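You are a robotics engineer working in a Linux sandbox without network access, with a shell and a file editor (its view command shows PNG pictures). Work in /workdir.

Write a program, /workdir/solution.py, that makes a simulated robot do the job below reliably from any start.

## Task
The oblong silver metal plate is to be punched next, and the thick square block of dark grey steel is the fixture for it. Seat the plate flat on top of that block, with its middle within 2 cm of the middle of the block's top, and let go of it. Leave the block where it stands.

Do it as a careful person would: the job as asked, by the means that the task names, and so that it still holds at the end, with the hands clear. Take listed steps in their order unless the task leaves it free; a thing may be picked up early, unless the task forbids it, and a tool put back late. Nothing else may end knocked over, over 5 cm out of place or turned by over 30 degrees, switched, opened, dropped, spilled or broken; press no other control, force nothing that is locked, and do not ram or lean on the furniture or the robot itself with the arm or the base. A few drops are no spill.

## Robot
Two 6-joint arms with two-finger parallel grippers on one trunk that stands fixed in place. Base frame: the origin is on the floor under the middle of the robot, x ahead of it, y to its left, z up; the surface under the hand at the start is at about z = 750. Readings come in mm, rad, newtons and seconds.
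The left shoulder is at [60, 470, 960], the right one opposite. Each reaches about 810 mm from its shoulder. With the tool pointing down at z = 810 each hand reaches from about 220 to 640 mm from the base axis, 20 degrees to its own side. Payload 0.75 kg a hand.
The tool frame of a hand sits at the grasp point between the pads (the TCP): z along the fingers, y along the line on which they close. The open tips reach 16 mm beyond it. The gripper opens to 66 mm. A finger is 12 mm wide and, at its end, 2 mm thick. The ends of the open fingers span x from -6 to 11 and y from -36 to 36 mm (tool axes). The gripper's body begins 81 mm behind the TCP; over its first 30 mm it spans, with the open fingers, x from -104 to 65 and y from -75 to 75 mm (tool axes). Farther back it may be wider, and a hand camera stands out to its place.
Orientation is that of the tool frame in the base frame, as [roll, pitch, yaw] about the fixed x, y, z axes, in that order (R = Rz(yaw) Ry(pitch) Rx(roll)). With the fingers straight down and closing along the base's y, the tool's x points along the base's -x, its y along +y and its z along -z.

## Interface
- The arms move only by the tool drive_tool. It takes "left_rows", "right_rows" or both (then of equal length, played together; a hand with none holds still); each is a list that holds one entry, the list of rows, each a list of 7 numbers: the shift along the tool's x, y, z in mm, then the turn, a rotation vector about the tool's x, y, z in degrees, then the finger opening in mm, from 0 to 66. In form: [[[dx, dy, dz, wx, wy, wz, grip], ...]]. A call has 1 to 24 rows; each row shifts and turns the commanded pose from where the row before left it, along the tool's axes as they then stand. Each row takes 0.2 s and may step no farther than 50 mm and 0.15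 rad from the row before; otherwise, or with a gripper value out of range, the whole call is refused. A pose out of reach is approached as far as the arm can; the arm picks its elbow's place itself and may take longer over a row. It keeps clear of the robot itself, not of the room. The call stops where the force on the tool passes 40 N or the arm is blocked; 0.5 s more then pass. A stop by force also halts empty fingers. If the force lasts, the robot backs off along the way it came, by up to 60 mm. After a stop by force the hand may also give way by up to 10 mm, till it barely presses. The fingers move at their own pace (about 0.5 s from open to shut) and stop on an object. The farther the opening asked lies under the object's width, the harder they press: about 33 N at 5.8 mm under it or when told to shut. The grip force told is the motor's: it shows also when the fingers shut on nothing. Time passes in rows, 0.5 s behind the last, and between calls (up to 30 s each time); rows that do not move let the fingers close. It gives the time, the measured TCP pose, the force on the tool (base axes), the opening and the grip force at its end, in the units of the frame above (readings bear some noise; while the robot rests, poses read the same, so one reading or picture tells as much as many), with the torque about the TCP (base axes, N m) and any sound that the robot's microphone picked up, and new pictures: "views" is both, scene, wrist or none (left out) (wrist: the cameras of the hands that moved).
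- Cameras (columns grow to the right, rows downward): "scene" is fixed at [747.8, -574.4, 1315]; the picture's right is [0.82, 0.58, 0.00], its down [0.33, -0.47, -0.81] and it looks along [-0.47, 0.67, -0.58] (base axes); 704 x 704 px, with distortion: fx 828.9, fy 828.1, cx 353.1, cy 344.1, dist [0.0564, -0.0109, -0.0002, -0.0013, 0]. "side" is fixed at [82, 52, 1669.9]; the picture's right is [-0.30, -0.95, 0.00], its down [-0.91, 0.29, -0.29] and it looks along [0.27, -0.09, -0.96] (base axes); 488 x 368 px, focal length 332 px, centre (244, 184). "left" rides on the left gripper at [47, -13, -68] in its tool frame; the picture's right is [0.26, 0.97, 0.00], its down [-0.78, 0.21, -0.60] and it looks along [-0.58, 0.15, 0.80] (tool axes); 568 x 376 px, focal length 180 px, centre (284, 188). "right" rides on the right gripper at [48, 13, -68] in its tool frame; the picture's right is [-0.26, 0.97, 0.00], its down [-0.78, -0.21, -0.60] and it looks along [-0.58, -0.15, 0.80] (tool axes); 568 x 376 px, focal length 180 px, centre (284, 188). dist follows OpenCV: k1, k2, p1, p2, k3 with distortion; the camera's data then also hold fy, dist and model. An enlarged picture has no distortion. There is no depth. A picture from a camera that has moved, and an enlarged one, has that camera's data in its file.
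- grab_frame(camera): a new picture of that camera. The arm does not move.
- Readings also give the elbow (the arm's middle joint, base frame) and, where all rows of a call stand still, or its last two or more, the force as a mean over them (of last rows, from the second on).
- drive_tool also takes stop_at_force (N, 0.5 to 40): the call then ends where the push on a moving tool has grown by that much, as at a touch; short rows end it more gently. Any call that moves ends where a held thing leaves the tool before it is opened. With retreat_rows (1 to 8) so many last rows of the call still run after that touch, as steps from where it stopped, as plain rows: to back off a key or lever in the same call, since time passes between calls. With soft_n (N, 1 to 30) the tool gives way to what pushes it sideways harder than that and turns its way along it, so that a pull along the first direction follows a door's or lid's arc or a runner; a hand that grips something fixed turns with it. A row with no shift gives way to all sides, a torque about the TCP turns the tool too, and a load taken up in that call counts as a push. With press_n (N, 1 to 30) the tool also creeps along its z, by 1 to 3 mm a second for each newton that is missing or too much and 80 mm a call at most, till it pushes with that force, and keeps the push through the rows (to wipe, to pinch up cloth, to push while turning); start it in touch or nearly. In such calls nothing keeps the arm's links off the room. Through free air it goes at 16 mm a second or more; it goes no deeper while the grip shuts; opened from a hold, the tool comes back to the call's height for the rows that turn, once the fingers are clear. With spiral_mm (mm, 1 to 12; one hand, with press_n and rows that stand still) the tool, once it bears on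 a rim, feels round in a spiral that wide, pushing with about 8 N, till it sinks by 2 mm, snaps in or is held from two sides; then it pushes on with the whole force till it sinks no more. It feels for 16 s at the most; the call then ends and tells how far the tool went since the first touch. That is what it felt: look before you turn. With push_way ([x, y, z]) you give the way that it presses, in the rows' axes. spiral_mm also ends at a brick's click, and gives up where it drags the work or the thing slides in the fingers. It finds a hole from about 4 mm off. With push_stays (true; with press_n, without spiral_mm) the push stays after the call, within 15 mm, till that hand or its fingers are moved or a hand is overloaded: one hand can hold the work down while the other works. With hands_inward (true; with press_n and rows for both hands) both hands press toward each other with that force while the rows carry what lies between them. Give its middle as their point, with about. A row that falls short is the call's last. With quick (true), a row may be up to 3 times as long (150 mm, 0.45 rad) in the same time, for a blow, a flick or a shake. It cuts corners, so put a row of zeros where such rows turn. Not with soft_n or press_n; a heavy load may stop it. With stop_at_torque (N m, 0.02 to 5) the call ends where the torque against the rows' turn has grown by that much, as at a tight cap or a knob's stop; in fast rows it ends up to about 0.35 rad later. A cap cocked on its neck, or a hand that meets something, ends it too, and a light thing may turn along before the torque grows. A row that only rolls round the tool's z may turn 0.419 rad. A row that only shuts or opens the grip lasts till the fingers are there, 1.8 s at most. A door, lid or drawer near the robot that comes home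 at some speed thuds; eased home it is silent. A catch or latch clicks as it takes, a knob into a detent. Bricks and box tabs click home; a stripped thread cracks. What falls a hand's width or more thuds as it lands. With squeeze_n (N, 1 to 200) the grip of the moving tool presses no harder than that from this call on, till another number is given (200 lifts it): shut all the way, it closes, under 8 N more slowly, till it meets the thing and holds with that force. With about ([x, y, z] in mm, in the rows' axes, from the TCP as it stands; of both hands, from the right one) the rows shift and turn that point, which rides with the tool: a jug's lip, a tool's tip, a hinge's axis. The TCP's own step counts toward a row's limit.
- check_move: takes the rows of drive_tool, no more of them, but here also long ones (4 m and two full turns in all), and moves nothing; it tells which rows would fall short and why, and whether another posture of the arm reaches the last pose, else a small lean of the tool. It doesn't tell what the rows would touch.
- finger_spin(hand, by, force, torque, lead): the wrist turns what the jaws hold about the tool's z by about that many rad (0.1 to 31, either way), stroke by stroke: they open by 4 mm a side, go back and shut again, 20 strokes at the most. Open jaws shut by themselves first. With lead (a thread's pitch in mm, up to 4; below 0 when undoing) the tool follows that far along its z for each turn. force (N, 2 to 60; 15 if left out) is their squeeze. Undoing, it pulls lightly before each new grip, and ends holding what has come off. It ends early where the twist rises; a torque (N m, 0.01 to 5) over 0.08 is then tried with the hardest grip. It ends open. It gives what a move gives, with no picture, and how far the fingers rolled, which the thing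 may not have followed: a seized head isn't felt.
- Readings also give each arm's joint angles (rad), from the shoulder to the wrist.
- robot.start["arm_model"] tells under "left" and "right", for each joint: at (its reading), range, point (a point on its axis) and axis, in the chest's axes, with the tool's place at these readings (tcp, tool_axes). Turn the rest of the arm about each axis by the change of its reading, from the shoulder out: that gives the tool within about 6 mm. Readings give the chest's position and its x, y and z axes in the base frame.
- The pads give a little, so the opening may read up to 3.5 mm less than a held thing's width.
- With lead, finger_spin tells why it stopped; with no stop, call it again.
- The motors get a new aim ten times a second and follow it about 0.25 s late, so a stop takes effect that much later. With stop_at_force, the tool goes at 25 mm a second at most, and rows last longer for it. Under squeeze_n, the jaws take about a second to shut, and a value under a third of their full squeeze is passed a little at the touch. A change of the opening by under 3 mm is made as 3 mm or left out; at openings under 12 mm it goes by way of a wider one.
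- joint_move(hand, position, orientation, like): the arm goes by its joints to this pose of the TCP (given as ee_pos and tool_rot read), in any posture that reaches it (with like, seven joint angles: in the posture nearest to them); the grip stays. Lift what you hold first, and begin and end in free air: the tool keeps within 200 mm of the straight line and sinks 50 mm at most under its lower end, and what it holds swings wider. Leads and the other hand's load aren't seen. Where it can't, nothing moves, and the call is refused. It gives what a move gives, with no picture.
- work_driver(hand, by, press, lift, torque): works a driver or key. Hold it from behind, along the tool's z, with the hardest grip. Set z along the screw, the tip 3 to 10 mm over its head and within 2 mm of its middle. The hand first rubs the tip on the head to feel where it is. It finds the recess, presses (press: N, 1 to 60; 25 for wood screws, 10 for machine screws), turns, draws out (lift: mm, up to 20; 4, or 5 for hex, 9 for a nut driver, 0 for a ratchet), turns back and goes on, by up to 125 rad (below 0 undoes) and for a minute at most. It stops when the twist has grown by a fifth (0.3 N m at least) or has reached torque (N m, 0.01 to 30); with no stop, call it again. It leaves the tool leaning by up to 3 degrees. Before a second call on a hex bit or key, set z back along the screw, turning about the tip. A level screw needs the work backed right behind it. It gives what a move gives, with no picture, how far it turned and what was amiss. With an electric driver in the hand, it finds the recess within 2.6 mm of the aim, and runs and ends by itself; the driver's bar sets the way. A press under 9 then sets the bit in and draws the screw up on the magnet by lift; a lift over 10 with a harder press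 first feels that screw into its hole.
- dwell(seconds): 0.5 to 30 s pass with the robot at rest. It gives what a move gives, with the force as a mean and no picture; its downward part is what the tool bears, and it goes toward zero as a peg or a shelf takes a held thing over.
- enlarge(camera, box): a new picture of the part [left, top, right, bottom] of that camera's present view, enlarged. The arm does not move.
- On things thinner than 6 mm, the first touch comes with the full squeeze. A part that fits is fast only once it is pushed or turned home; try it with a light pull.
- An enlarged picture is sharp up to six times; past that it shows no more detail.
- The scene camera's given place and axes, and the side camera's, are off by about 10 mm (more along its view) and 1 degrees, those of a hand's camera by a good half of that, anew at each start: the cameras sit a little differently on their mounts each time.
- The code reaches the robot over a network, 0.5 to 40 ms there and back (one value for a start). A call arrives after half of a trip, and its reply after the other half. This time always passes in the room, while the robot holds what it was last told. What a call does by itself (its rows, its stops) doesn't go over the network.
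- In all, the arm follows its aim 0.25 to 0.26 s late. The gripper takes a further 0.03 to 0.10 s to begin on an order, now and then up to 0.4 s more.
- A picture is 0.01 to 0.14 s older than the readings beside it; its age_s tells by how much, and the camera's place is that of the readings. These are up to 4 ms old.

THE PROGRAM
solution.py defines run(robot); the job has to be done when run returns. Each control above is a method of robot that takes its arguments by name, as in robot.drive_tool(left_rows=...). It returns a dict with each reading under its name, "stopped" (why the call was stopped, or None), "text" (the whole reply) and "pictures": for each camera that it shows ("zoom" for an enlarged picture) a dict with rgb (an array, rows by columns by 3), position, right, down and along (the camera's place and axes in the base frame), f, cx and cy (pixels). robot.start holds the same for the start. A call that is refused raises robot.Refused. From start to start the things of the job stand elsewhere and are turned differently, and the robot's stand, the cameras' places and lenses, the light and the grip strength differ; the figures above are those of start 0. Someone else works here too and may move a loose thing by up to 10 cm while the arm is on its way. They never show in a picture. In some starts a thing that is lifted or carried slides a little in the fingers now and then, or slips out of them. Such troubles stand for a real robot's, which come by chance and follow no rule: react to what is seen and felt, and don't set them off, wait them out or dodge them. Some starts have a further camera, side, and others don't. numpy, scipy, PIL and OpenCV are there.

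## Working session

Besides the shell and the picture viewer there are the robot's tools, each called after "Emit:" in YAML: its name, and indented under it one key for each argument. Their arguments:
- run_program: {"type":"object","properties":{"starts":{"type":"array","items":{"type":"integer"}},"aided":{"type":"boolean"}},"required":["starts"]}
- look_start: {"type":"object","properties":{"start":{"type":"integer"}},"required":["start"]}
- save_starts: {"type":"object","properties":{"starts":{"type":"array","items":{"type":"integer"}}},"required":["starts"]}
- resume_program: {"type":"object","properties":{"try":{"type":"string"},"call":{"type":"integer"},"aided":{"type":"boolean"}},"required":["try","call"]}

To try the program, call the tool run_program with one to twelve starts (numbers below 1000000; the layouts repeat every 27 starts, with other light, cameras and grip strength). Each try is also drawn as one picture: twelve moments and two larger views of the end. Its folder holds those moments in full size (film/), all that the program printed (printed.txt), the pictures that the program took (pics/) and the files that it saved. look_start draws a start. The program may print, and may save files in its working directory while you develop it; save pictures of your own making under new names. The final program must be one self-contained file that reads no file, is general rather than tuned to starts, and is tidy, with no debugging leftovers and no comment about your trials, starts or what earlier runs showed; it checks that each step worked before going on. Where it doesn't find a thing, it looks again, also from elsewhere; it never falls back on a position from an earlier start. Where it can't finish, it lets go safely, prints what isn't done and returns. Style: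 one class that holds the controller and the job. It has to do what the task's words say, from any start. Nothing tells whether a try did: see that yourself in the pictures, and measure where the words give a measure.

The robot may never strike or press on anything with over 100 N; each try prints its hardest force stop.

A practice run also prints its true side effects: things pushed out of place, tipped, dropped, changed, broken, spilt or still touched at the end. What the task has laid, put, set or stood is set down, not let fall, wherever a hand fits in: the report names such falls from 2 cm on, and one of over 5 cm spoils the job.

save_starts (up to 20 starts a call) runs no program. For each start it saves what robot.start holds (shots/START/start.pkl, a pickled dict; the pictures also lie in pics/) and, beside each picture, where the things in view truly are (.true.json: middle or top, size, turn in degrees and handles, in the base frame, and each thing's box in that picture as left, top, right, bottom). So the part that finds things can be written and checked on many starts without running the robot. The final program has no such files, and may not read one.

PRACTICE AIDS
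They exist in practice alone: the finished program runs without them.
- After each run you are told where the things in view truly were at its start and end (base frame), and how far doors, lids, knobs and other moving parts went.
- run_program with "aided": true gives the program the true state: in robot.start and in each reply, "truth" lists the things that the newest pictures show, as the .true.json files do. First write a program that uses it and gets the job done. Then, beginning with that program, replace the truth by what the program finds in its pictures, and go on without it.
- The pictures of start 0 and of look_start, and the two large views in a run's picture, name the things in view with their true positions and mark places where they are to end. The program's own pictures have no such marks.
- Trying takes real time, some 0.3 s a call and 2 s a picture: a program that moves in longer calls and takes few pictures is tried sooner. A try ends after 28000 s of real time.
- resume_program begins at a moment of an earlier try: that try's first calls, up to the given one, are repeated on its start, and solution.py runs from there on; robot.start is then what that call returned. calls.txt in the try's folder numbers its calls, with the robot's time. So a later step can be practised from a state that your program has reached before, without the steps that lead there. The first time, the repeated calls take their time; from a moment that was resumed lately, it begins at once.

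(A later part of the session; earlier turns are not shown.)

```bash
cd /workdir && wc dev/sol.py dev/cls.py && cat dev/sol.py
```

```text
  392  3036 20314 dev/sol.py
  488  3107 25687 dev/cls.py
  880  6143 46001 total
"""Seat the oblong metal plate in the pocket of the steel punching block.

Lengths are in mm. A pose is a 4 x 4 matrix in the base frame; that of the plate or the block sits at the middle
of its top. An edge model is an array whose rows hold a point, the edge's direction, its normal, and the sign of
the step in brightness along that normal (0: either).
"""
from itertools import islice
from types import SimpleNamespace

import cv2
import numpy as np
from scipy.ndimage import gaussian_filter1d
from scipy.spatial import Delaunay
from scipy.spatial.transform import Rotation

UP = np.array([0.0, 0.0, 1.0])
TABLE = 750.0
PLATE, PLATE_THICK, ENGRAVED = np.array([40.0, 41.5]), 4.5, 29.3
FINDERS = np.array([[-10.3, 10.3, 0], [10.3, 10.3, 0], [10.3, -10.3, 0]])  # the three squares engraved on the plate
RINGS = ((4.35, 1), (3.07, -1), (1.72, 1))
BLOCK, BLOCK_HIGH, POCKET, POCKET_DEEP, POCKET_BORDER = 72.0, 20.0, 42.0, 2.5, 46.4
FEWEST_EDGES = 18  # edge points that a fit needs
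FAINT, CLEAR = 0.012, 0.1  # the least steps in shade that count as a mark and as an outline
BLACK, WHITE = 3.6, 5.85  # shades: darker than steel ever looks, and burnt out

HANDS = ("left", "right")
JOINTS = [0, 1, 3, 4, 5, 6]  # waist, shoulder, elbow, forearm roll, wrist pitch, wrist roll
SHOULDER, ELBOW, FOREARM, WRIST_PITCH = 1, 2, 3, 4
FRICTION = np.array([2, 15, 5, 4, 4, 4]) * 1e-3  # how far a moving joint trails its aim, rad
WRIST = (0, 0, -200)  # where the wrist's axes meet, tool frame
FINGERTIP = np.array([5.0, 0.0, 16.0])  # the corner that a leaning hand touches with, tool frame
PLATE_BODY = np.array([[x, y, z] for x in (-21.2, 21.2) for y in (-22, 22) for z in (0, -PLATE_THICK)])
FINGER_BODY = np.array([[x, y, z] for xs, ys, z in (((-7, 7), (-1.5, 3.5), 17), ((-24, 17), (-1.5, 24), -29)) for x in xs for y in ys])
GRIPPER_BODY = np.array([[x, y, z] for x in (-104, -20, 65) for y in range(-75, 76, 25) for z in (-81, -111)])
PLINTH_FRONT, PLINTH_TOP = 181.0, 825.0  # the robot's own base plate
PRESSING_ROOM = 35.0  # needed over it, since a pressing hand is aimed well below where it is
LEANS = np.radians([0, 10, 15, 20, 25, 30, 35, 40, 45])
FINE_STRAIN = 1.3  # beyond this an arm is too stretched for seating the plate
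CLEAR_LEANS = np.radians([14, 34])  # outside these the hand's camera has a poor view of the block
DIP = np.radians(6)  # how far the plate's far edge hangs as it is lowered
FLAT = 1.5  # degrees of tilt that the camera cannot tell from none
NUDGE_PLAY = {1: 2.2, 0: 5.5, -1: 4.5}  # travel that leaning fingertips need to push an edge ahead, aside or back
MOST_NUDGES = 7  # each of them may shift the block a little
MOST_ATTEMPTS = 18
FINGERS_DOWN = np.diag([-1.0, 1.0, -1.0, 1.0])
OPEN, AJAR = 66.0, 56.0
HOVER = 100.0


def frame(R, p=(0, 0, 0)):
    T = np.eye(4)
    T[:3, :3], T[:3, 3] = R, p
    return T


def from_axes(axes, p):
    """The pose with these axes, made exactly square."""
    return frame(Rotation.from_matrix(np.transpose(axes)).as_matrix(), p)


def turn(w):
    return Rotation.from_rotvec(w).as_matrix()


def level(x, y, z, yaw=0.0):
    return frame(turn(UP * yaw), (x, y, z))


def quarter(k):
    return level(0, 0, 0, k * np.pi / 2)


def pitched(angle):
    """The turn that dips the x axis by this angle."""
    return frame(turn([0, angle, 0]))


def apply(T, X):
    return np.asarray(X, float) @ T[:3, :3].T + T[:3, 3]


def relative(A, B):
    """Pose B as seen from A."""
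    return np.linalg.inv(A) @ B


def difference(A, B):
    """The shift and the turn, in base axes, that take pose B to pose A."""
    return np.r_[A[:3, 3] - B[:3, 3], Rotation.from_matrix(A[:3, :3] @ B[:3, :3].T).as_rotvec()]


def apart(A, B):
    return np.linalg.norm(A[:2, 3] - B[:2, 3])


def yaw_of(T):
    return np.arctan2(T[1, 0], T[0, 0])


def tilt_of(T):
    return np.degrees(np.arctan2(np.hypot(*T[:2, 2]), T[2, 2]))


def squared(T, like):
    """T, turned by quarters to face most nearly as the other pose does."""
    return T @ quarter(round(yaw_of(relative(T, like)) / (np.pi / 2)))


def damped_step(J, wanted, weights, costs):
    """The change of the joints that gives most of the wanted motion for the least of their own."""
    J = J * weights[:, None]
    return np.linalg.solve(J.T @ J + np.diag(costs ** 2.0), J.T @ (weights * wanted))


def spread(half, step):
    return np.arange(-round(half / step), round(half / step) + 1) * step


def project(pic, X):
    d = np.asarray(X) - pic["position"]
    depth = d @ pic["along"]
    x, y = d @ pic["right"] / np.maximum(depth, 5), d @ pic["down"] / np.maximum(depth, 5)
    if pic.get("dist") is not None:
        k1, k2, p1, p2, k3 = pic["dist"]
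        r = np.minimum(x * x + y * y, 1.0)
        x, y = x * k + 2 * p1 * x * y + p2 * (r + 2 * x * x), y * k + 2 * p2 * x * y + p1 * (r + 2 * y * y)
    uv = np.stack([pic["cx"] - 0.5 + pic["f"] * x, pic["cy"] - 0.5 + pic.get("fy", pic["f"]) * y], -1)
    return np.where(depth[..., None] < 5, -1e4, uv)


def inside(pic, uv):
    return ((uv >= 1) & (uv <= np.array(pic["rgb"].shape[1::-1]) - 2)).all(-1)


def camera_pose(pic):
    return from_axes([pic["right"], pic["down"], pic["along"]], pic["position"])


def resolution(pic, T):
    """Pixels per millimetre at T."""
    return pic["f"] / max((T[:3, 3] - pic["position"]) @ pic["along"], 5)


def brightness(pic):
    """The picture's grey values, stretched near white, where only the dimmest colour still holds detail."""
    if "grey" not in pic:
        rgb = pic["rgb"].astype(np.float32)
        pic["grey"] = rgb.mean(2) + 4 * np.maximum(rgb.min(2) - 230, 0)
    return pic["grey"]


def shade(pic, uv, blur):
    """The logarithm of the brightness at these pixels."""
    grey = brightness(pic)
    if blur > 0.4:
        grey = cv2.GaussianBlur(grey, (0, 0), min(blur, 12))
    return np.log(cv2.remap(grey, uv.astype(np.float32), None, cv2.INTER_LINEAR, borderMode=cv2.BORDER_REPLICATE) + 15)


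def top_view(pic, T, half, step):
    """The plane z = 0 of T as the picture shows it, rows along y and columns along x, and where it is in view."""
    x, y = np.meshgrid(spread(half, step), spread(half, step))
    uv = project(pic, apply(T, np.stack([x, y, 0 * x], -1)))
    return shade(pic, uv, 0.35 * step * resolution(pic, T)), inside(pic, uv)


def variance(view, size):
    return np.maximum(cv2.blur(view ** 2, (size, size)) - cv2.blur(view, (size, size)) ** 2, 0)


def side_steps(view, step, half, span, slack):
    """For a square round each pixel: the fall and the rise in brightness going outward over each of its sides."""
    steps, long, thick, shift = [], round(2 * span / step) | 1, 2 * round(slack / step) + 1, round(half / step)
    for axis, order, size, kernel in ((1, (1, 0), (1, long), (1, thick)), (0, (0, 1), (long, 1), (thick, 1))):
        slope = cv2.blur(cv2.Sobel(view, cv2.CV_32F, *order, scale=0.25), size)
        rising, falling = (cv2.dilate(s, np.ones(kernel, np.uint8)) for s in (slope, -slope))
        steps += [np.roll([falling, rising], -shift, axis + 1), np.roll([rising, falling], shift, axis + 1)]
    return np.maximum(steps, 0)


def rate_plate(views, step, slack):
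    """How much each pixel of a top view looks like the middle of a small even square with a darker field on it."""
    sides = side_steps(views[0], step, PLATE.mean() / 2, 13, slack)
    edges = np.vstack([np.maximum(sides[:, 0], 0.5 * sides[:, 1]), side_steps(views[0], step, ENGRAVED / 2, 13, 1.5)[:, 1]])
    return (edges / (edges + 0.03)).prod(0) ** 0.25 * np.exp(-variance(views[0], 21) / 0.2 ** 2)


def rate_block(views, step, slack):
    """How much each pixel looks like the middle of an even, darker box with a pocket, in views at its top and its foot."""
    sides = np.maximum(side_steps(views[0], step, BLOCK / 2, 30, slack), 0.7 * side_steps(views[1], step, BLOCK / 2, 30, slack))
    edge, pocket = np.maximum(0.5 * sides[:, 0], sides[:, 1]), side_steps(views[0], step, POCKET / 2, 18, slack).max(1)
    shape = (edge / (edge + 0.2)).prod(0) ** 0.25 * (0.5 + (pocket / (pocket + 0.02)).mean(0))
    return shape * (0.2 + np.exp(-variance(views[0], 41) / 0.3 ** 2))


def find_squares(pic, centre, half, heights, rate, slack, step=1.5):
    """Level poses round centre at which the picture may show the thing, the likeliest first."""
    views, seen = zip(*(top_view(pic, level(*centre, z), half, step) for z in heights))
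    n, found, best = len(views[0]), [], []
    for yaw in range(0, 90, 5):
        M = cv2.getRotationMatrix2D(((n - 1) / 2,) * 2, yaw, 1)
        rating = rate([cv2.warpAffine(view, M, (n, n), borderMode=cv2.BORDER_REPLICATE) for view in views], step, slack)
        rating *= cv2.warpAffine(seen[0].astype(np.float32), M, (n, n))
        peaks = np.argwhere((rating == cv2.dilate(rating, np.ones((9, 9), np.uint8))) & (rating > 0.1))
        for row, column in sorted(peaks, key=lambda peak: -rating[tuple(peak)])[:40]:
            spot = (np.array([column, row]) - (n - 1) / 2) * step
            found.append((rating[row, column], level(*centre, heights[0], np.radians(yaw)) @ level(*spot, 0)))
    for _, T in sorted(found, key=lambda candidate: -candidate[0]):
        if all(apart(T, other) > 16 for other in best):
            best.append(T)
            yield T


def square_edges(half, z, count, sign, span=0.85, centre=(0, 0)):
    rows = []
    for normal in np.array([[1, 0], [0, 1], [-1, 0], [0, -1]]):
        along = np.array([-normal[1], normal[0]])
        for s in np.linspace(-span, span, count):
            rows.append([*(centre + (normal + s * along) * half), z, *along, 0, *normal, 0, sign])
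    return np.array(rows, float)


def find_edges(pic, T, edges, reach):
    """For each edge point: how far along its normal the picture's edge lies, and how strong it is (nan: not seen)."""
    res = resolution(pic, T)
    step = max(reach / 16, 0.35 / res)
    s = spread(reach + 3.5 * step, step)
    point, along, normal = (edges[:, None, None, i:i + 3] for i in (0, 3, 6))
    uv = project(pic, apply(T, point + s[:, None] * normal + np.linspace(-0.6, 0.6, 5)[:, None, None] * along))
    line = shade(pic, uv.reshape(len(edges), -1, 2), 0.5 * step * res).reshape(len(edges), 5, -1).mean(1)
    line = gaussian_filter1d(line, 1.0, axis=1)
    rise = line[:, 4:] - line[:, :-4]
    rise = np.where(edges[:, 9:] == 0, abs(rise), rise * edges[:, 9:])
    before, here, after, s = rise[:, :-2], rise[:, 1:-1], rise[:, 2:], s[3:-3]
    strength = np.where((here >= before) & (here > after), np.maximum(here, 0), 0)
    offset = s + step * np.clip(0.5 * (before - after) / np.minimum(before - 2 * here + after, -1e-9), -1, 1)
    best = np.arange(len(edges)), np.argmax(np.sqrt(strength) * np.exp(-0.7 * (s / reach) ** 2), 1)
    return offset[best], np.where(inside(pic, uv).all((1, 2)) & (line.min(1) < WHITE), strength[best], np.nan)


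def solve_pose(pic, T, edges, offset, strength, scale, prior):
    """Move T till the edges lie at these offsets. Also gives the strength of each edge that fits, else 0 or nan."""
    points, res = edges[:, :3] + offset[:, None] * edges[:, 6:9], resolution(pic, T)
    target = project(pic, apply(T, points))
    along = project(pic, apply(T, points + 0.1 * edges[:, 3:6])) - target
    normal = along[:, ::-1] * [1, -1] / (np.linalg.norm(along, axis=1, keepdims=True) + 1e-9)

    def misses(x):
        M = T @ frame(turn(x[:3] / 30), x[3:])
        miss = ((project(pic, apply(M, edges[:, :3])) - target) * normal).sum(1) / max(scale * res, 0.5)
        return M, np.r_[miss, 10 * np.cross(M[:3, 2], prior[:3, 2]), 0.05 * (M[:3, 3] - prior[:3, 3])]

    x, n = np.zeros(6), len(edges)
    M, miss = misses(x)
    J = np.stack([misses(d)[1] - miss for d in np.eye(6) * 0.01], 1) / 0.01
    for soft in (5, 2.5, 1.5, 1, 1):
        weight = np.r_[np.clip(np.nan_to_num(strength) / 0.04, 0, 1) / (1 + (miss[:n] / soft) ** 2) ** 1.5, np.ones(6)]
        x -= np.linalg.solve(J.T @ (J * weight[:, None]) + 1e-3 * np.eye(6), J.T @ (weight * miss))
        M, miss = misses(x)
    return M, strength * (abs(miss[:n]) < 2)


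def fit_edges(pic, T, edges, reaches, prior):
    fits = np.zeros(len(edges))
    for reach in reaches if len(edges) >= FEWEST_EDGES else ():
        T, fits = solve_pose(pic, T, edges, *find_edges(pic, T, edges, reach), 0.2 * reach, prior)
    return T, fits


def fit_finders(pic, T, wide, step=0.3):
    """The plate's pose within wide of T, from its three engraved squares, or None."""
    d = np.maximum.outer(abs(spread(5, step)), abs(spread(5, step)))
    finder = cv2.GaussianBlur(-sum(sign * (d < half) for half, sign in RINGS).astype(np.float32), (0, 0), 0.8)
    view, seen = top_view(pic, T, wide + 18, step)
    match = cv2.matchTemplate(view, finder, cv2.TM_CCOEFF_NORMED) * seen[len(d) // 2:-(len(d) // 2), len(d) // 2:-(len(d) // 2)]
    match = np.pad(match, 50)
    near = cv2.dilate(match, np.ones((17, 17), np.uint8))
    corners = [np.round(apply(quarter(k), FINDERS)[:, 1::-1] / step).astype(int) for k in range(4)]
    total = np.array([np.prod([np.roll(np.maximum(near, 0), -c, (0, 1)) for c in three], 0) for three in corners])
    k, *middle = np.unravel_index(total.argmax(), total.shape)
    if total.max() < 0.25 ** 3:
        return None
    spots = []
    for row, column in middle + corners[k]:
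        peak = cv2.minMaxLoc(match[row - 8:row + 9, column - 8:column + 9])[3]
        spots.append([*(np.array([column - 8, row - 8]) + peak - (len(match) - 1) / 2) * step, 0])
    across = np.subtract(spots[1], spots[0]) + turn(UP * -np.pi / 2) @ np.subtract(spots[1], spots[2])
    guess = level(*np.mean(spots[::2], 0), np.arctan2(across[1], across[0]))
    marks = np.vstack([square_edges(half, 0, 3, sign, 0.55, c[:2]) for c in FINDERS for half, sign in RINGS])
    shifts = np.repeat(apply(np.linalg.inv(guess), spots) - FINDERS, len(marks) // 3, 0)
    prior = T @ guess
    T = solve_pose(pic, prior, marks, (shifts * marks[:, 6:9]).sum(1), np.ones(len(marks)), 0.4, prior)[0]
    for reach in (0.9, 0.7, 0.5, 0.4):
        offset, strength = find_edges(pic, T, marks, reach)
        bloom = marks[:, 9] * np.repeat((marks[:, 9] * offset).reshape(3, -1).mean(1), len(marks) // 3)  # glare thins dark lines
        T, fits = solve_pose(pic, T, marks, offset - bloom, strength, 0.2 * reach, prior)
    return T if np.mean(fits > FAINT) > 0.88 and tilt_of(T) < 50 else None


def fit_plate(pic, T, wide):
    """The plate's pose within wide of T or of a place somewhat nearer to the camera or farther from it, or None."""
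    poses = (fit_finders(pic, level(*nearer * (pic["position"] - T[:3, 3])) @ T, wide) for nearer in (0, 0.15, -0.17))
    return next((pose for pose in poses if pose is not None), None)


def block_edges(pic, T, screens):
    """The block's outer edges and those of its pocket, as far as the camera sees them past these convex bodies."""
    eye, half = apply(np.linalg.inv(T), pic["position"]), BLOCK / 2
    foot = square_edges(half, -BLOCK_HIGH, 10, 0, 0.93)
    outer = [square_edges(half - 0.15, -0.15, 14, 0, 0.93), foot[foot[:, 6:9] @ eye > half + 0.15 * eye[2]]]
    for corner in np.array([[1, 1, 0], [1, -1, 0], [-1, 1, 0], [-1, -1, 0]]) * half:
        if (np.sign(corner) * eye > half + 0.15 * eye[2]).any():
            across = np.cross(UP, corner - eye)
            outer.append([[*(corner - z * UP), *UP, *across / np.linalg.norm(across), 0] for z in np.linspace(3, 17, 4)])
    lip, floor = square_edges(POCKET / 2, 0, 9, 0), square_edges(POCKET / 2, -POCKET_DEEP, 9, -1)
    facing = POCKET / 2 - lip[:, 6:9] @ eye > 0.35 * eye[2]
    lip[facing, 9] = 1
    groups = [np.vstack(outer), np.vstack([square_edges(POCKET_BORDER / 2, 0, 9, 1), lip, floor[facing]])]
    for corners in screens:
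        outline = Delaunay(project(pic, corners))
        groups = [edges[outline.find_simplex(project(pic, apply(T, edges[:, :3]))) < 0] for edges in groups]
    return groups


def search_edges(pic, T, edges, wide, deep, step=2.0):
    """The few poses within wide of T and deep of its height at which most of the edges lie on steps in brightness."""
    sigma = max(0.55 * step * resolution(pic, T), 0.6)
    grey = cv2.GaussianBlur(np.log(brightness(pic) + 15), (0, 0), sigma)
    slope = np.dstack([cv2.Sobel(grey, cv2.CV_32F, *order, scale=0.3 * sigma) for order in ((1, 0), (0, 1))])
    along = project(pic, apply(T, edges[:, :3] + 0.1 * edges[:, 3:6])) - project(pic, apply(T, edges[:, :3]))
    along /= np.linalg.norm(along, axis=1, keepdims=True) + 1e-9
    distance = np.linalg.norm(T[:3, 3] - pic["position"])
    ray = (T[:3, 3] - pic["position"]) / distance
    side = np.cross(ray, pic["down"]) / np.linalg.norm(np.cross(ray, pic["down"]))
    shifts = np.stack(np.meshgrid(spread(wide, step), spread(wide, step), spread(1.8 * wide, step * distance / 45)), -1)
    shifts = shifts.reshape(-1, 3) @ np.array([side, np.cross(ray, side), ray])
    shifts = shifts[abs(shifts[:, 2]) <= deep]
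    found, best = [], []
    for yaw in spread(0.12, step / 35):
        M = T @ level(0, 0, 0, yaw)
        g = cv2.remap(slope, project(pic, apply(M, edges[:, :3]) + shifts[:, None]).astype(np.float32), None, cv2.INTER_LINEAR)
        rise = abs(g[..., 0] * along[:, 1] - g[..., 1] * along[:, 0]) - abs((g * along).sum(2))
        score = (np.maximum(rise, 0) / (abs(rise) + 0.25)).mean(1)
        found += [(score[i], level(*shifts[i]) @ M) for i in np.argsort(-score)[:100]]
    for _, M in sorted(found, key=lambda candidate: -candidate[0]):
        spots = project(pic, apply(M, edges[::7, :3]))
        if len(best) < 9 and all(abs(spots - other).max() > 5 * sigma for _, other in best):
            best.append((M, spots))
    return [M for M, _ in best]


def fit_block(pic, T, wide, deep, screens):
    """The block's pose within wide of T and deep of its height, or None. Its outline counts most; its pocket may be faint."""
    outer, pocket = block_edges(pic, T, screens)
    if len(outer) < FEWEST_EDGES:
        return None
    best, most = None, -np.inf
    for guess in [T, *search_edges(pic, T, np.vstack([outer, pocket[pocket[:, 2] == 0][::2]]), wide, deep)]:
        M = fit_edges(pic, guess, block_edges(pic, guess, screens)[0], (4, 2.8, 1.8, 1.2), guess)[0]
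        outer, pocket = block_edges(pic, M, screens)
        M, fits = fit_edges(pic, M, np.vstack([outer, pocket]), (0.9, 0.7), guess)
        outline, marks = np.split(fits, [len(outer)])
        good, bad = np.sum(outline > CLEAR) + 0.4 * np.sum(marks > FAINT), np.sum(outline <= CLEAR) + 0.4 * np.sum(marks <= FAINT)
        sound = np.sum(outline > CLEAR) > max(0.45 * len(outer), FEWEST_EDGES) and good > 1.9 * bad
        plausible = tilt_of(M) < 12 and abs(M[2, 3] - T[2, 3]) < deep and np.median(top_view(pic, M, 30, 3)[0]) > BLACK
        score = good - 1.5 * bad - 2 * tilt_of(relative(T, M)) - 6 * abs(M[2, 3] - T[2, 3]) / deep
        if sound and plausible and score > most:
            best, most = M, score
    return best


def find_fingers(shots):
    """How far from their drawn place the open fingertips lie in these (picture, tool pose) pairs, and how clearly."""
    points, outward = [], []
    for side in (1, -1):
        near, far = np.array([5, side * OPEN / 2, 16]), np.array([-5, side * OPEN / 2, 16])
        for start, run, out in ((near, far - near, (0, -side, 0)), (far, (-6.7, 1.8 * side, -18), (0, -side, 0)),
                                (near + (0, 2 * side, 0), (3.8, 7.7 * side, -18), (1, 0, 0.3))):
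            points += [start + s * np.array(run) for s in np.linspace(0.08, 0.92, 8)]
            outward += [out] * 8
    points, outward, shift = np.array(points), 0.5 * np.array(outward), np.array([4.0, 0, 0])
    for half, step in ((15, 1.0), (1.2, 0.2)):
        tries = shift + np.stack(np.meshgrid(*[spread(half, step)] * 3), -1).reshape(-1, 3)
        score = np.zeros(len(tries))
        for pic, tool in shots:
            finger, behind = (shade(pic, project(pic, apply(tool, tries[:, None] + X)), 0.3 * resolution(pic, tool))
                              for X in (points - outward, points + outward))
            step = behind - finger
            score += (np.where(step > 0, step, -0.5 * step) / (abs(step) + 0.3)).mean(1) / len(shots)
        shift = tries[score.argmax()]
    return shift, score.max()
```

```bash
cd /workdir && sed -n 1,420p dev/cls.py
```

```text
class PlateSeater:
    """Finds the plate and the block, lowers the plate into the block's pocket and works it home."""

    def __init__(self, robot):
        self.robot, self.now = robot, robot.start
        self.pictures = dict(robot.start["pictures"])
        self.known = {"plate": None, "block": None}
        self.held = None  # the plate's pose in the tool frame while it is gripped
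        self.nudges = 0
        self.blind = []  # tool poses from which a thing was looked for in vain
        self.arms = {}
        chest = from_axes(self.now["chest axes"], self.now["chest position"])
        for hand in HANDS:
            model = self.now["arm_model"][hand]
            at, axes = np.array(model["at"])[JOINTS], np.array(model["axis"])[JOINTS] @ chest[:3, :3].T
            self.arm = self.arms[hand] = SimpleNamespace(
                name=hand, at=at, aim=at, free=4.5, grip=OPEN, tip=FINGERTIP, limits=np.array(model["range"])[JOINTS],
                points=apply(chest, model["point"])[JOINTS], axes=axes / np.linalg.norm(axes, axis=1, keepdims=True),
                tool=chest @ from_axes(model["tool_axes"], model["tcp"]))
            self.arm.mount = relative(self.pose(), camera_pose(self.pictures[hand]))
            self.arm.shots = [(self.pictures[hand], self.pose())]

    # The working arm's geometry

    def reading(self, name):
        return self.now[f"{self.arm.name}_{name}"]

    def pose(self):
        return frame(Rotation.from_euler("xyz", self.reading("tool_rot")).as_matrix(), self.reading("ee_pos"))

    def forward(self, q, point=(0, 0, 0)):
        """The tool's pose at these joint angles, and the Jacobian of one of its points."""
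        arm, T, axes, points = self.arm, np.eye(4), [], []
        for axis, pivot, R in zip(arm.axes, arm.points, turn(arm.axes * (q - arm.at)[:, None])):
            axes.append(T[:3, :3] @ axis)
            points.append(apply(T, pivot))
            T = T @ frame(R, pivot - R @ pivot)
        T = T @ arm.tool
        return T, np.hstack([np.cross(axes, apply(T, point) - points), axes]).T

    def joints(self):
        """The joint angles that agree best with both their own readings and the tool's."""
        read, weights = np.array(self.reading("joint angles"))[JOINTS], np.array([1, 1, 1, 200, 200, 200])
        T, J = self.forward(read)
        return read + damped_step(J, difference(self.pose(), T), weights, np.full(6, 200))

    def push(self):
        """The downward force that the shoulder works with, against its own friction and whatever the hand bears on."""
        way = self.forward(self.joints(), WRIST)[1][:3, SHOULDER]
        return way @ self.reading("ft_force") / way[2]

    def posture(self, T):
        """The joint angles for this tool pose, with the elbow up and the wrist bent down, or None."""
        arm = self.arm
        to, start = T[:2, 3] - arm.points[0, :2], arm.tool[:2, 3] - arm.points[0, :2]
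        q = np.array([arm.at[0] + arm.axes[0, 2] * np.angle(complex(*to) / complex(*start)), 0.6, 1.3, 0, 1, 0])
        F, J = self.forward(q)
        q[-1] = yaw_of(relative(F, T)) * (J[3:, -1] @ F[:3, 2])
        for _ in range(25):
            F, J = self.forward(q)
            step = np.linalg.lstsq(J, difference(T, F), rcond=None)[0]
            if abs(step).max() < 1e-5:
                free = ((q > arm.limits[:, 0] + 0.06) & (q < arm.limits[:, 1] - 0.06)).all()
                return q if free and q[WRIST_PITCH] > 0.15 and abs(q[FOREARM]) < 1.6 else None
            q = q + step * min(1, 0.3 / abs(step).max())
        return None

    def reach(self, T, lean, back=0):
        """The tool pose that puts the fingertips at T, or so far back from it, leaning along its x."""
        return T @ pitched(-lean) @ FINGERS_DOWN @ level(*(-self.arm.tip - back * UP))

    def strain(self, T):
        """How awkward this tool pose is for the arm; infinite where it is out of reach or too near the plinth."""
        q, body = self.posture(T), apply(T, GRIPPER_BODY)
        room = body[body[:, 0] < PLINTH_FRONT + 15, 2].min(initial=np.inf) - PLINTH_TOP
        if q is None or room < 15:
            return np.inf
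        lean = np.radians(tilt_of(T @ FINGERS_DOWN))
        bend = lean + 4 * abs(lean - np.clip(lean, *CLEAR_LEANS)) + 0.2 * abs(q[FOREARM]) + 0.05 * abs(q[-1])
        stretch = 1.2 * max(1.3 - q[ELBOW], 0) + 4 * max(0.9 - q[ELBOW], 0) + 3 * max(0.35 - q[WRIST_PITCH], 0)
        return bend + stretch + 0.025 * max(PRESSING_ROOM - room, 0)

    def cost(self, T):
        """The strain of this tool pose, and more where the camera has failed again and again, as it does in glare."""
        misses = sum(apart(T, P) < 60 and np.linalg.norm(difference(T, P)[3:]) < 0.3 for P in self.blind)
        return self.strain(T) + 0.7 * max(misses - 1, 0)

    def stances(self, T, back=0, dip=0.0):
        """The cost of reaching for T with each lean from each of its four sides."""
        return {(lean, k): self.cost(self.reach(T @ quarter(k), lean - dip, back)) for lean in LEANS for k in range(4)}

    def stance(self, T, back=0):
        """The easiest lean for reaching for T, and the quarter turn to go with it."""
        stances = self.stances(T, back)
        if min(stances.values()) == np.inf:
            raise RuntimeError("a thing lies out of reach")
        return min(stances, key=stances.get)

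    def distance(self, hand, T):
        return np.linalg.norm(T[:2, 3] - self.arms[hand].points[SHOULDER, :2])

    # Moving

    def send(self, aims):
        """Command the joints to these aims in turn, in rows of the size that the robot takes."""
        arm, steps = self.arm, []
        for start, aim in zip([arm.aim, *aims], aims):
            shift, swing = np.linalg.norm((self.forward(start)[1] @ (aim - start)).reshape(2, 3), axis=1)
            count = int(max(shift / 36, swing / 0.11, abs(aim - start).max() / 0.12)) + 1
            steps += list(np.linspace(start, aim, count + 1)[1:])
        for i in range(0, len(steps), 24):
            poses = [self.forward(q)[0] for q in [arm.aim, *steps[i:i + 24]]]
            rows = [[*D[:3, 3].tolist(), *Rotation.from_matrix(D[:3, :3]).as_rotvec(degrees=True).tolist(), arm.grip]
                    for D in map(relative, poses, poses[1:])]
            self.now = self.robot.drive_tool(**{f"{arm.name}_rows": [rows]})
            arm.aim = self.joints() if self.now["stopped"] else steps[i:i + 24][-1]
            if self.held is not None:
                self.known["plate"] = self.pose() @ self.held
            if self.now["stopped"]:
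                raise RuntimeError(f"the arm was stopped: {self.now['stopped']}")

    def move(self, T):
        """Take the tool straight to T, each joint's aim ahead of it by what its friction takes."""
        start, goal = self.joints(), self.posture(T)
        if goal is None:
            raise RuntimeError("a pose is out of reach")
        line = np.linspace(self.pose()[:3, 3], T[:3, 3], int(np.linalg.norm(difference(T, self.pose())[:3]) / 25) + 3)
        last, ahead, aims = start, self.arm.aim - start, []
        for q, place in zip(np.linspace(start, goal, len(line))[1:], line[1:]):
            for _ in range(3):
                F, J = self.forward(q)
                q[:3] += np.linalg.solve(J[:3, :3], place - F[:3, 3])
            wanted = np.where(abs(q - last) > 4e-4, np.sign(q - last) * FRICTION, ahead)
            aims += [last + wanted] * int(abs(wanted - ahead).max() > 0.012) + [q + wanted]
            last, ahead = q, wanted
        self.send(aims + aims[-1:])
        self.arm.aim, self.arm.free = self.joints() + ahead, np.clip(self.push(), 4.5, 8)
        if np.linalg.norm(difference(T, self.pose())[:3]) > 25:
            raise RuntimeError("the hand fell short of its place")

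    def creep(self, T, point, tolerance, newtons=4, steps=14):
        """Lead a point of the tool to its place in T by small steps, never upward, and pressing down only so hard.

        The tolerances hold along the hand's heading, across it and downward. True if the hand bears on something.
        """
        axes, arm = turn(UP * yaw_of(T @ FINGERS_DOWN)), self.arm
        for _ in range(steps):
            error, spare = difference(T @ level(*point), self.pose() @ level(*point)), arm.free + newtons - self.push()
            error[2] = min(error[2], 0) if spare > 0 else 0
            if (abs(error[:3] @ axes) < tolerance).all() and abs(error[5]) < 0.009:
                break
            wanted = np.r_[axes @ np.clip(0.6 * error[:3] @ axes, -2, 2), 0.6 * error[3:]]
            wanted[2] = max(wanted[2], -0.5 - 0.3 * max(spare, 0))
            J, weights = self.forward(self.joints(), point)[1], np.array([1, 1, 1, 25, 25, 60])
            step = damped_step(J, wanted, weights, np.array([30, 30, 30, 8, 8, 8]))
            if step[SHOULDER] < 0:  # turning the shoulder back would first have to undo its large friction
                step = damped_step(J, wanted, weights, np.array([30, 1e5, 30, 8, 8, 8]))
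            self.send([arm.aim + step])
        return self.push() > arm.free + newtons / 2

    def lift(self, height):
        """Raise the hand by the shoulder alone, so that it scrapes along nothing."""
        shoulder, goal = np.eye(6)[SHOULDER], self.pose()[2, 3] + height
        aim = self.joints() - FRICTION * shoulder
        for _ in range(4):
            aim = aim + shoulder * (goal - self.pose()[2, 3]) / self.forward(self.joints())[1][2, SHOULDER]
            self.send([aim])
            if self.pose()[2, 3] > goal - 3 - 0.15 * height:
                return
        raise RuntimeError("the hand did not come up")

        if opening != self.arm.grip:
            self.arm.grip, self.held = float(opening), None
            self.send([self.arm.aim] * 2)

    def let_go(self):
        self.set_grip(np.round(self.reading("opening")) + 8)
        self.lift(25)

    def holding(self):
        return self.held is not None and self.reading("opening") > 2.5

    def park(self, hand):
        """Take a hand up and out to its own side."""
        self.arm = self.arms[hand]
        side = self.arm.points[SHOULDER, 1]
        if self.pose()[2, 3] < TABLE + 140:
            self.lift(TABLE + 160 - self.pose()[2, 3])
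        if self.pose()[1, 3] / side < 0.9:
            self.move(self.reach(level(390, side, TABLE + 235), 0))

    def work_with(self, hand):
        self.park(HANDS[hand == "left"])
        self.arm = self.arms[hand]

    # Seeing

    def placed(self, camera, pic):
        """The picture, with a hand's camera put where the tool's reading has it, so that sight and motion agree."""
        if camera not in HANDS:
            return pic
        return dict(pic, **dict(zip(("right", "down", "along", "position"), (self.pose() @ self.arm.mount)[:3].T)))

    def grab(self, camera):
        pic = self.placed(camera, self.robot.grab_frame(camera=camera)["pictures"][camera])
        if camera in HANDS and self.arm.grip == OPEN:
            self.arm.shots.append((pic, self.pose()))
        return pic

    def zoom(self, camera, T, radius):
        """An enlarged picture of the disc of this radius round T."""
        view = self.placed(camera, self.pictures[camera])
        size = np.array(view["rgb"].shape[1::-1])
        rim = project(view, [apply(T @ quarter(k / 2), (radius, 0, 0)) for k in range(8)])
        half = np.clip((np.ptp(rim, axis=0) / size).max(), 1 / 6, 1) * size / 2
        middle = np.clip((rim.min(0) + rim.max(0)) / 2, half, size - half)
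        box = [int(round(edge)) for edge in (*(middle - half), *(middle + half))]
        return self.placed(camera, self.robot.enlarge(camera=camera, box=box)["pictures"]["zoom"])

    def measure(self, camera, thing, guess, wide):
        """Note the pose of the thing within wide of the guess, and of the plate if that is near. Gives what was seen."""
        pic, seen, screens = self.zoom(camera, guess, wide + (28 if thing == "plate" else 52)), {}, []
        plate = guess if thing == "plate" else self.known["plate"]
        if plate is not None and apart(plate, guess) < 70:
            seen["plate"] = fit_plate(pic, plate, wide + 8)
            screens.append(apply(plate if seen["plate"] is None else seen["plate"], PLATE_BODY))
        if camera in HANDS:
            finger = FINGER_BODY + (0, self.reading("opening") / 2, 0)
            screens += [apply(self.pose(), finger * (1, side, 1) + self.arm.tip - FINGERTIP) for side in (1, -1)]
        if thing == "block":
            seen["block"] = fit_block(pic, guess, wide, 12 if self.held is not None else 3 * wide, screens)
        seen = {name: T for name, T in seen.items() if T is not None}
        self.known.update(seen)
        if self.held is not None and camera in HANDS and "plate" in seen:
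            self.held = relative(self.pose(), seen["plate"])
        return seen

    def lose_sight(self, thing):
        self.blind.append(self.pose())
        raise RuntimeError(f"the {thing} is not seen where it was")

    def look(self, thing, wide, *also):
        """Measure the thing again with the hand's camera, where it was last seen."""
        seen = self.measure(self.arm.name, thing, self.known[thing], wide)
        for name in (thing, *also):
            if name not in seen:
                self.lose_sight(name)

    def search(self, camera, thing, centre, half):
        """Try the likeliest spots round centre in a new picture. True if the thing is at one of them."""
        heights, rate = ([TABLE + 5], rate_plate) if thing == "plate" else ([TABLE + BLOCK_HIGH, TABLE], rate_block)
        spots = find_squares(self.grab(camera), centre, half, heights, rate, 4.5 if camera in HANDS else 1.5)
        near = (T for T in spots if T[0, 3] > PLINTH_FRONT - 20 and min(self.distance(hand, T) for hand in HANDS) < 760)
        return any(thing in self.measure(camera, thing, T, 14) for T in islice(near, 6))

    def lookouts(self):
        """The fixed cameras, the same with the arms aside, and last each hand's camera from place to place."""
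        fixed = [(camera, (450, 0), 620) for camera in ("scene", "side") if camera in self.pictures]
        yield from fixed
        for hand in HANDS:
            self.park(hand)
        yield from fixed
        for hand, side in zip(HANDS, (1, -1)):
            self.work_with(hand)
            for x, y in ((330, 300), (330, 30), (520, 80), (520, 350)):
                self.move(self.reach(level(x, y * side, TABLE + 10), np.radians(25), 170))
                yield hand, (x, y * side), 220

    def locate(self, thing):
        if not any(self.search(camera, thing, centre, half) for camera, centre, half in self.lookouts()):
            raise RuntimeError(f"the {thing} is nowhere to be seen")

    def inspect(self, thing):
        """Bring the hand's camera over the thing and measure it; forget its place if it is not about there."""
        T = self.known[thing]
        T = level(*T[:2, 3], TABLE + (BLOCK_HIGH if apart(T, self.known["block"]) < 45 else 5), yaw_of(T))
        self.known[thing] = None
        lean, k = self.stance(T, HOVER)
        self.move(self.reach(T @ quarter(k), lean, HOVER))
        if not (self.search(self.arm.name, thing, T[:2, 3], 180) or thing in self.measure(self.arm.name, thing, T, 18)):
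            self.lose_sight(thing)

    # The job

    def grips(self, hand):
        """The cost of each lean and side with which this hand could take the plate and seat it, or pass it on."""
        self.arm, plate, block = self.arms[hand], self.known["plate"], self.known["block"]
        seats, hovers, costs = self.stances(block, dip=DIP), self.stances(plate, HOVER), {}
        for (lean, k), take in self.stances(plate).items():
            seat = min(seats[lean, side] for side in range(4))
            tips = apply(relative(block, plate @ quarter(k)), [[x, y, 0] for x in (-18, 8) for y in (-38, 38)])
            blocked = ((abs(tips[:, :2]) < BLOCK / 2 + 3).all(1) & (tips[:, 2] < -6)).any()
            lengthwise = k % 2 == 0
            costs[lean, k] = max(take, hovers[lean, k]) + (seat if seat < FINE_STRAIN else 2.5) + 3 * lengthwise + 6 * blocked
        return costs

    def pushes(self, hand):
        """The cost of each lean and side from which this hand could nudge the plate home.

        Its length is a close fit, so a raised end goes in only if it is pushed ahead, borne down by the leaning fingers.
        """
        self.arm, plate, block = self.arms[hand], self.known["plate"], self.known["block"]
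        rise = np.degrees(relative(block, plate)[2, 1])
        sides = range(4) if abs(rise) < FLAT else [3 if rise > 0 else 1]
        return {(lean, k): cost + 3 * (k not in sides) for (lean, k), cost in self.stances(squared(block, plate)).items()}

    def survey(self):
        """Find both things, choose the hand, and let its camera measure them and its own fingertips."""
        for thing in self.known:
            if self.known[thing] is None:
                self.locate(thing)
        plate, block = self.known["plate"], self.known["block"]
        costs = self.pushes if self.over_pocket() else self.grips
        self.work_with(min(HANDS, key=lambda hand: min(costs(hand).values())))
        for thing in ("plate", "block") if apart(plate, block) < 100 else ("block", "plate"):
            if thing == "plate" or self.distance(self.arm.name, block) < 700:
                self.inspect(thing)
        self.arm.tip = FINGERTIP + find_fingers(self.arm.shots[-4:])[0]

    def on_block(self):
        """The plate's pose on the block, turned by quarters to its nearest fit."""
        return squared(relative(self.known["block"], self.known["plate"]), np.eye(4))

    def over_pocket(self):
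        T = self.on_block()
        return abs(T[:2, 3]).max() < 7 and abs(T[2, 3]) < 10 and abs(yaw_of(T)) < np.radians(6)

    def seated(self):
        T = self.on_block()
        return abs(T[:2, 3]).max() < 3 and T[2, 3] < PLATE_THICK - 0.35 * POCKET_DEEP and tilt_of(T) < FLAT

    def pick(self):
        """Grip the plate, across its width if that can be done, with a lean that also suits the block."""
        costs = self.grips(self.arm.name)
        lean, k = min(costs, key=costs.get)
        if costs[lean, k] == np.inf:
            raise RuntimeError("this hand cannot take the plate")

        def grasp(height, back=0):
            return self.reach(self.known["plate"] @ quarter(k) @ level(-4, 0, height), lean, back)

        self.set_grip(AJAR)
        for height, back, wide in ((0, HOVER, 35), (0, 45, 15), (10, 0, 10)):
            self.move(grasp(height, back))
            self.look("plate", wide)
        self.creep(grasp(1), self.arm.tip, (2, 1.5, 2))
        self.creep(grasp(-PLATE_THICK - 4), self.arm.tip, (3, 3, 1), steps=12)
        self.set_grip(0)
        if abs(self.reading("opening") - PLATE[1 - k % 2]) > 3.5:
            self.set_grip(AJAR)
            raise RuntimeError("the fingers did not close on the plate")
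        self.held = relative(self.pose(), self.known["plate"])
        self.lift(38)
        self.look("plate", 10)
        if not self.holding():
            raise RuntimeError("the plate did not come up")

    def far_edge(self):
        """The middle of the held plate's far lower edge in the tool frame, with x pointing ahead."""
        return squared(self.held, FINGERS_DOWN) @ level(PLATE[1] / 2, 0, -PLATE_THICK)

    def offer(self, T, short, height):
        """The tool pose that holds the plate's far edge, dipped, so far short of the pocket wall of a block at T."""
        return T @ level(POCKET / 2 - short, 0, height) @ pitched(DIP) @ np.linalg.inv(self.far_edge())

    def easiest_side(self, T):
        return min((T @ quarter(k) for k in range(4)), key=lambda side: self.cost(self.offer(side, 0, 0)))

    def carry(self):
        """Bring the plate low over the block, wherever that stands by then. False if this grip cannot get it there."""
        for _ in range(3):
            block = self.known["block"] = self.easiest_side(self.known["block"])
            if self.strain(self.offer(block, 0, 0)) > FINE_STRAIN + 0.3:
                return False
            self.move(self.offer(block, 10, 27))
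            if "block" in self.measure(self.arm.name, "block", block, 22):
                return True
            if not any(self.search(camera, "block", block[:2, 3], 180) for camera in (self.arm.name, "scene")):
                break
        return self.lose_sight("block")

    def lower(self):
        """Put the plate's far edge on the pocket's floor, close to the wall, and let the rest of it down."""
        self.move(self.offer(self.known["block"], 6, 10))
        for short, height, tolerance in ((3.5, 4, (1.2, 0.5, 1.5)), (3, 2.5, (1.2, 0.5, 1.5)), (2, -POCKET_DEEP - 4, (1.5, 0.8, 1))):
            self.measure(self.arm.name, "block", self.known["block"], 8)
            bears = self.creep(self.offer(self.known["block"], short, height), self.far_edge()[:3, 3], tolerance)
        self.measure(self.arm.name, "block", self.known["block"], 8)
        if not (self.holding() and self.over_pocket() and (bears or self.on_block()[2, 3] < PLATE_THICK + 2)):
            raise RuntimeError("the plate did not come down over the pocket")
        self.let_go()

    def nudge(self, lean):
        """Set the shut fingertips on the block beside the plate's raised edge, and push that toward the low side."""
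        block, plate, newtons = self.known["block"], self.on_block(), 4 + self.nudges
        slope = plate[:2, 2] if tilt_of(plate) > FLAT else -plate[:2, 3]
        way = np.sign(slope) * ((0, 1) if abs(slope[1]) > 0.6 * abs(slope[0]) else (1, 0))
        spot = block @ level(*(plate[:2, 3] - way * (PLATE[1] / 2 + 5)), plate[2, 3])
        slide = block[:3, :3] @ [*way * (NUDGE_PLAY[way[0]] + 0.5 * self.nudges - plate[:2, 3] @ way), -5]
        self.nudges += 1
        self.set_grip(0)
        self.move(self.reach(spot @ level(0, 0, 9), lean))
        if self.creep(self.reach(spot @ level(0, 0, -10), lean), self.arm.tip, (1.5, 1.5, 1), newtons, 24):
            self.creep(level(*slide) @ self.pose(), self.arm.tip, (1, 1, 1), newtons, 20)
        self.lift(15)

    def work_home(self):
        """Nudge the plate till it is seen to lie on the pocket's floor. False if that takes another side or hand."""
        hand = self.arm.name
        costs = self.pushes(hand)
        lean, k = min(costs, key=costs.get)
        if costs[lean, k] == np.inf:
            raise RuntimeError("this hand cannot reach the block")
        self.known["block"] = squared(self.known["block"], self.known["plate"] @ quarter(k))
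        while True:
            self.set_grip(OPEN)
            self.move(self.reach(self.known["block"] @ level(0, 0, 10), lean, 35))
```

```bash
cd /workdir && sed -n 420,500p dev/cls.py; echo ------; cat dev/dbg.py; grep -n "truth" dev/sol.py dev/cls.py; python3 -m pyflakes --version
```

```text
            self.move(self.reach(self.known["block"] @ level(0, 0, 10), lean, 35))
            self.look("block", 15, "plate")
            if self.seated():
                return True
            if self.nudges == MOST_NUDGES or not self.over_pocket():
                raise RuntimeError("the plate does not lie flat in the pocket")
            other, own = self.pushes(HANDS[hand == "left"]), self.pushes(hand)
            if own[lean, k] > min(*own.values(), *other.values()) + 1.3:
                return False
            self.nudge(lean)

    def set_aside(self):
        """Lay the held plate on a bright, bare stretch of the table that both hands reach."""
        spots = [self.easiest_side(level(x, y, TABLE)) for x in range(300, 441, 20) for y in range(-150, 151, 25)]
        efforts = [max(self.strain(self.offer(T, 0, 0)), self.strain(self.offer(T, 40, 100)))
                   + 0.01 * max(self.distance(hand, T) for hand in HANDS) for T in spots]
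        self.move(self.offer(spots[np.argmin(efforts)], 40, 100))
        pic = self.grab(self.arm.name)
        views = [top_view(pic, T, 44, 2) for T in spots]
        clutter = [np.ptp(view) - view.min() + 9 * (not seen.all()) for view, seen in views]
        spot = spots[np.argmin(5 * np.array(clutter) + efforts)]
        for height in (70, 20):
            self.move(self.offer(spot, 0, height))
        if not self.creep(self.offer(spot, 0, -25), self.far_edge()[:3, 3], (9, 9, 1), steps=40):
            raise RuntimeError("the plate did not come to rest on the table")
        self.let_go()

    def free_hand(self):
        """Get the hand empty, open and off the table."""
        if self.pose()[2, 3] < TABLE + 50:
            self.lift(TABLE + 60 - self.pose()[2, 3])
        if self.holding():
            self.set_aside()
        self.set_grip(OPEN)

    def attempt(self):
        """Go on with the job from whatever state it is in. False if it is to go on with another grip or from another side."""
        self.free_hand()
        self.survey()
        if not self.over_pocket():
            self.pick()
            if not self.carry():
                self.set_aside()
                return False
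            self.lower()
        return self.work_home()

    def succeeds(self, step):
        try:
            return step()
        except (RuntimeError, np.linalg.LinAlgError, cv2.error, self.robot.Refused) as setback:
            print(f"Setback: {setback}.")
            return False

    def withdraw(self):
        self.free_hand()
        self.park(self.arm.name)
        return True

    def run(self):
        done = any(self.succeeds(self.attempt) for _ in range(MOST_ATTEMPTS))
        clear = any(self.succeeds(self.withdraw) for _ in range(3))
        print("The plate is seated in the block." if done else "Not done: the plate is not seated flat in the block.")
        if not clear:
            print("Not done: the hand is not clear of the work.")


def run(robot):
    PlateSeater(robot).run()
------


import pickle, time, traceback
np.set_printoptions(precision=1, suppress=True, linewidth=220)
LOG, TRUTH, VERBOSE = [], {}, True
import builtins
TRACE = []
def print(*a):
    line = ' '.join(map(str, a)); TRACE.append(line)
    if line[:1] not in ' [': builtins.print(line)
def eul(T): return np.degrees(Rotation.from_matrix(T[:3, :3]).as_euler('ZYX'))
class Spy:
    def __init__(s, robot): s.r = robot; s.n = 0; s.t = 0; s.note(robot.start)
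    def note(s, o):
        for t in o.get('truth', []): TRUTH[t['name']] = t
        s.t = o.get('time', s.t)
    def __getattr__(s, name):
        f = getattr(s.r, name)
        if name in ('start', 'Refused'): return f
        def g(**k):
            o = f(**k); s.n += 1; s.note(o)
            return o
        return g
def tp():
    if not TRUTH: return ''
    t = TRUTH.get('oblong blank backup plate'); b = TRUTH.get('steel punching block')
    return f"TRUE {t['centre']} {t['yaw']} {t['tilt']} B {b['centre'][:2]} {b['yaw']}" if t and b else ''
def wrap(name, after=None, before=False):
    f = getattr(PlateSeater, name)
    def g(s, *a, **k):
        if before: print(f'[{s.robot.n} {s.robot.t:.0f}s] == {name}', *[x for x in a if isinstance(x, str)], s.arm.name)
        r = f(s, *a, **k)
        if after: after(s, r, *a, **k)
        return r
    setattr(PlateSeater, name, g)
for n in 'locate inspect pick carry lower work_home set_aside withdraw'.split(): wrap(n, before=True)
def a_zoom(s, pic, cam, T, radius): LOG.append(dict(tag=str(s.robot.n), cam=cam, pic=pic, guess=T, radius=radius, known=dict(s.known), truth=dict(TRUTH)))
wrap('zoom', a_zoom)
def a_grab(s, pic, cam): LOG.append(dict(tag=str(s.robot.n), cam=cam, pic=pic, grab=True, tool=s.pose() if cam in HANDS else None, known=dict(s.known), truth=dict(TRUTH)))
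wrap('grab', a_grab)
def a_measure(s, seen, cam, thing, guess, wide):
    line = f'  see#{s.robot.n} {cam} {thing}'
    if not seen: line += f' NONE at {guess[:3, 3]}'
    elif len(seen) == 2: D = s.on_block(); line += f' B {seen["block"][:3, 3]} {eul(seen["block"])} rel {D[:3, 3]} {eul(D)}'
    else:
        for n, T in seen.items(): line += f' {n[0].upper()} {T[:3, 3]} {eul(T)}'
    if s.held is not None: line += f' tip {apply(np.linalg.inv(squared(s.held, FINGERS_DOWN)), s.arm.tip)}'
    print(line, tp())
wrap('measure', a_measure)
def a_move(s, r, T):
    e = difference(s.pose(), T)
    if VERBOSE: print('  move', T[:3, 3].round(), 'lean', round(tilt_of(T @ FINGERS_DOWN)), 'miss', e[:3], np.degrees(e[3:]), 'push', round(s.push(), 1), 'F', s.reading('ft_force'))
wrap('move', a_move)
_creep, _send, STEPS, SENDS = PlateSeater.creep, PlateSeater.send, [], []
def send(s, aims):
    z0, a0 = apply(s.pose(), s.arm.tip)[2], s.arm.aim
    try: _send(s, aims)
    finally:
        SENDS.append(dict(n=s.robot.n, arm=s.arm.name, a0=a0, sent=aims[-1], aim=s.arm.aim, q=s.joints(), F=s.reading('ft_force'), T=s.pose(), many=len(aims)))
    STEPS.append(f"{(s.forward(a0, s.arm.tip)[1] @ (aims[-1] - a0))[2]:.1f}/{apply(s.pose(), s.arm.tip)[2] - z0:.1f}/{s.push():.1f}")
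PlateSeater.send = send
def creep(s, T, point, tol, *a, **k):
    n = s.robot.n; STEPS.clear()
    try: r = _creep(s, T, point, tol, *a, **k)
    finally: print(f'    free {s.arm.free:.1f} steps', *STEPS)
    e = difference(T @ level(*point), s.pose() @ level(*point))
    if VERBOSE: print('  creep', s.robot.n - n, r, 'left', e[:3] @ turn(UP * yaw_of(T @ FINGERS_DOWN)), np.degrees(e[3:]), 'F', s.reading('ft_force'))
    return r
PlateSeater.creep = creep
wrap('set_grip', lambda s, r, o: o < 60 and print('  grip', o, s.reading('opening'), s.reading('finger_force')))
_ff = find_fingers
def find_fingers(shots):
    r = _ff(shots); print('  fingers', r[0], round(r[1], 2), 'singles', *[f'{a} {b:.2f}' for a, b in (_ff([x]) for x in shots)]); return r
def run(robot):
    spy = Spy(robot)
    try: PlateSeater(spy).run()
    except Exception: traceback.print_exc(); print(traceback.format_exc())
    finally:
        print('calls', spy.n, 'time', spy.t); pickle.dump(LOG, open('log.pkl', 'wb')); pickle.dump(SENDS, open('sends.pkl', 'wb')); open('trace.txt', 'w').write('\n'.join(TRACE) + '\n')
python3.13: No module named pyflakes
```

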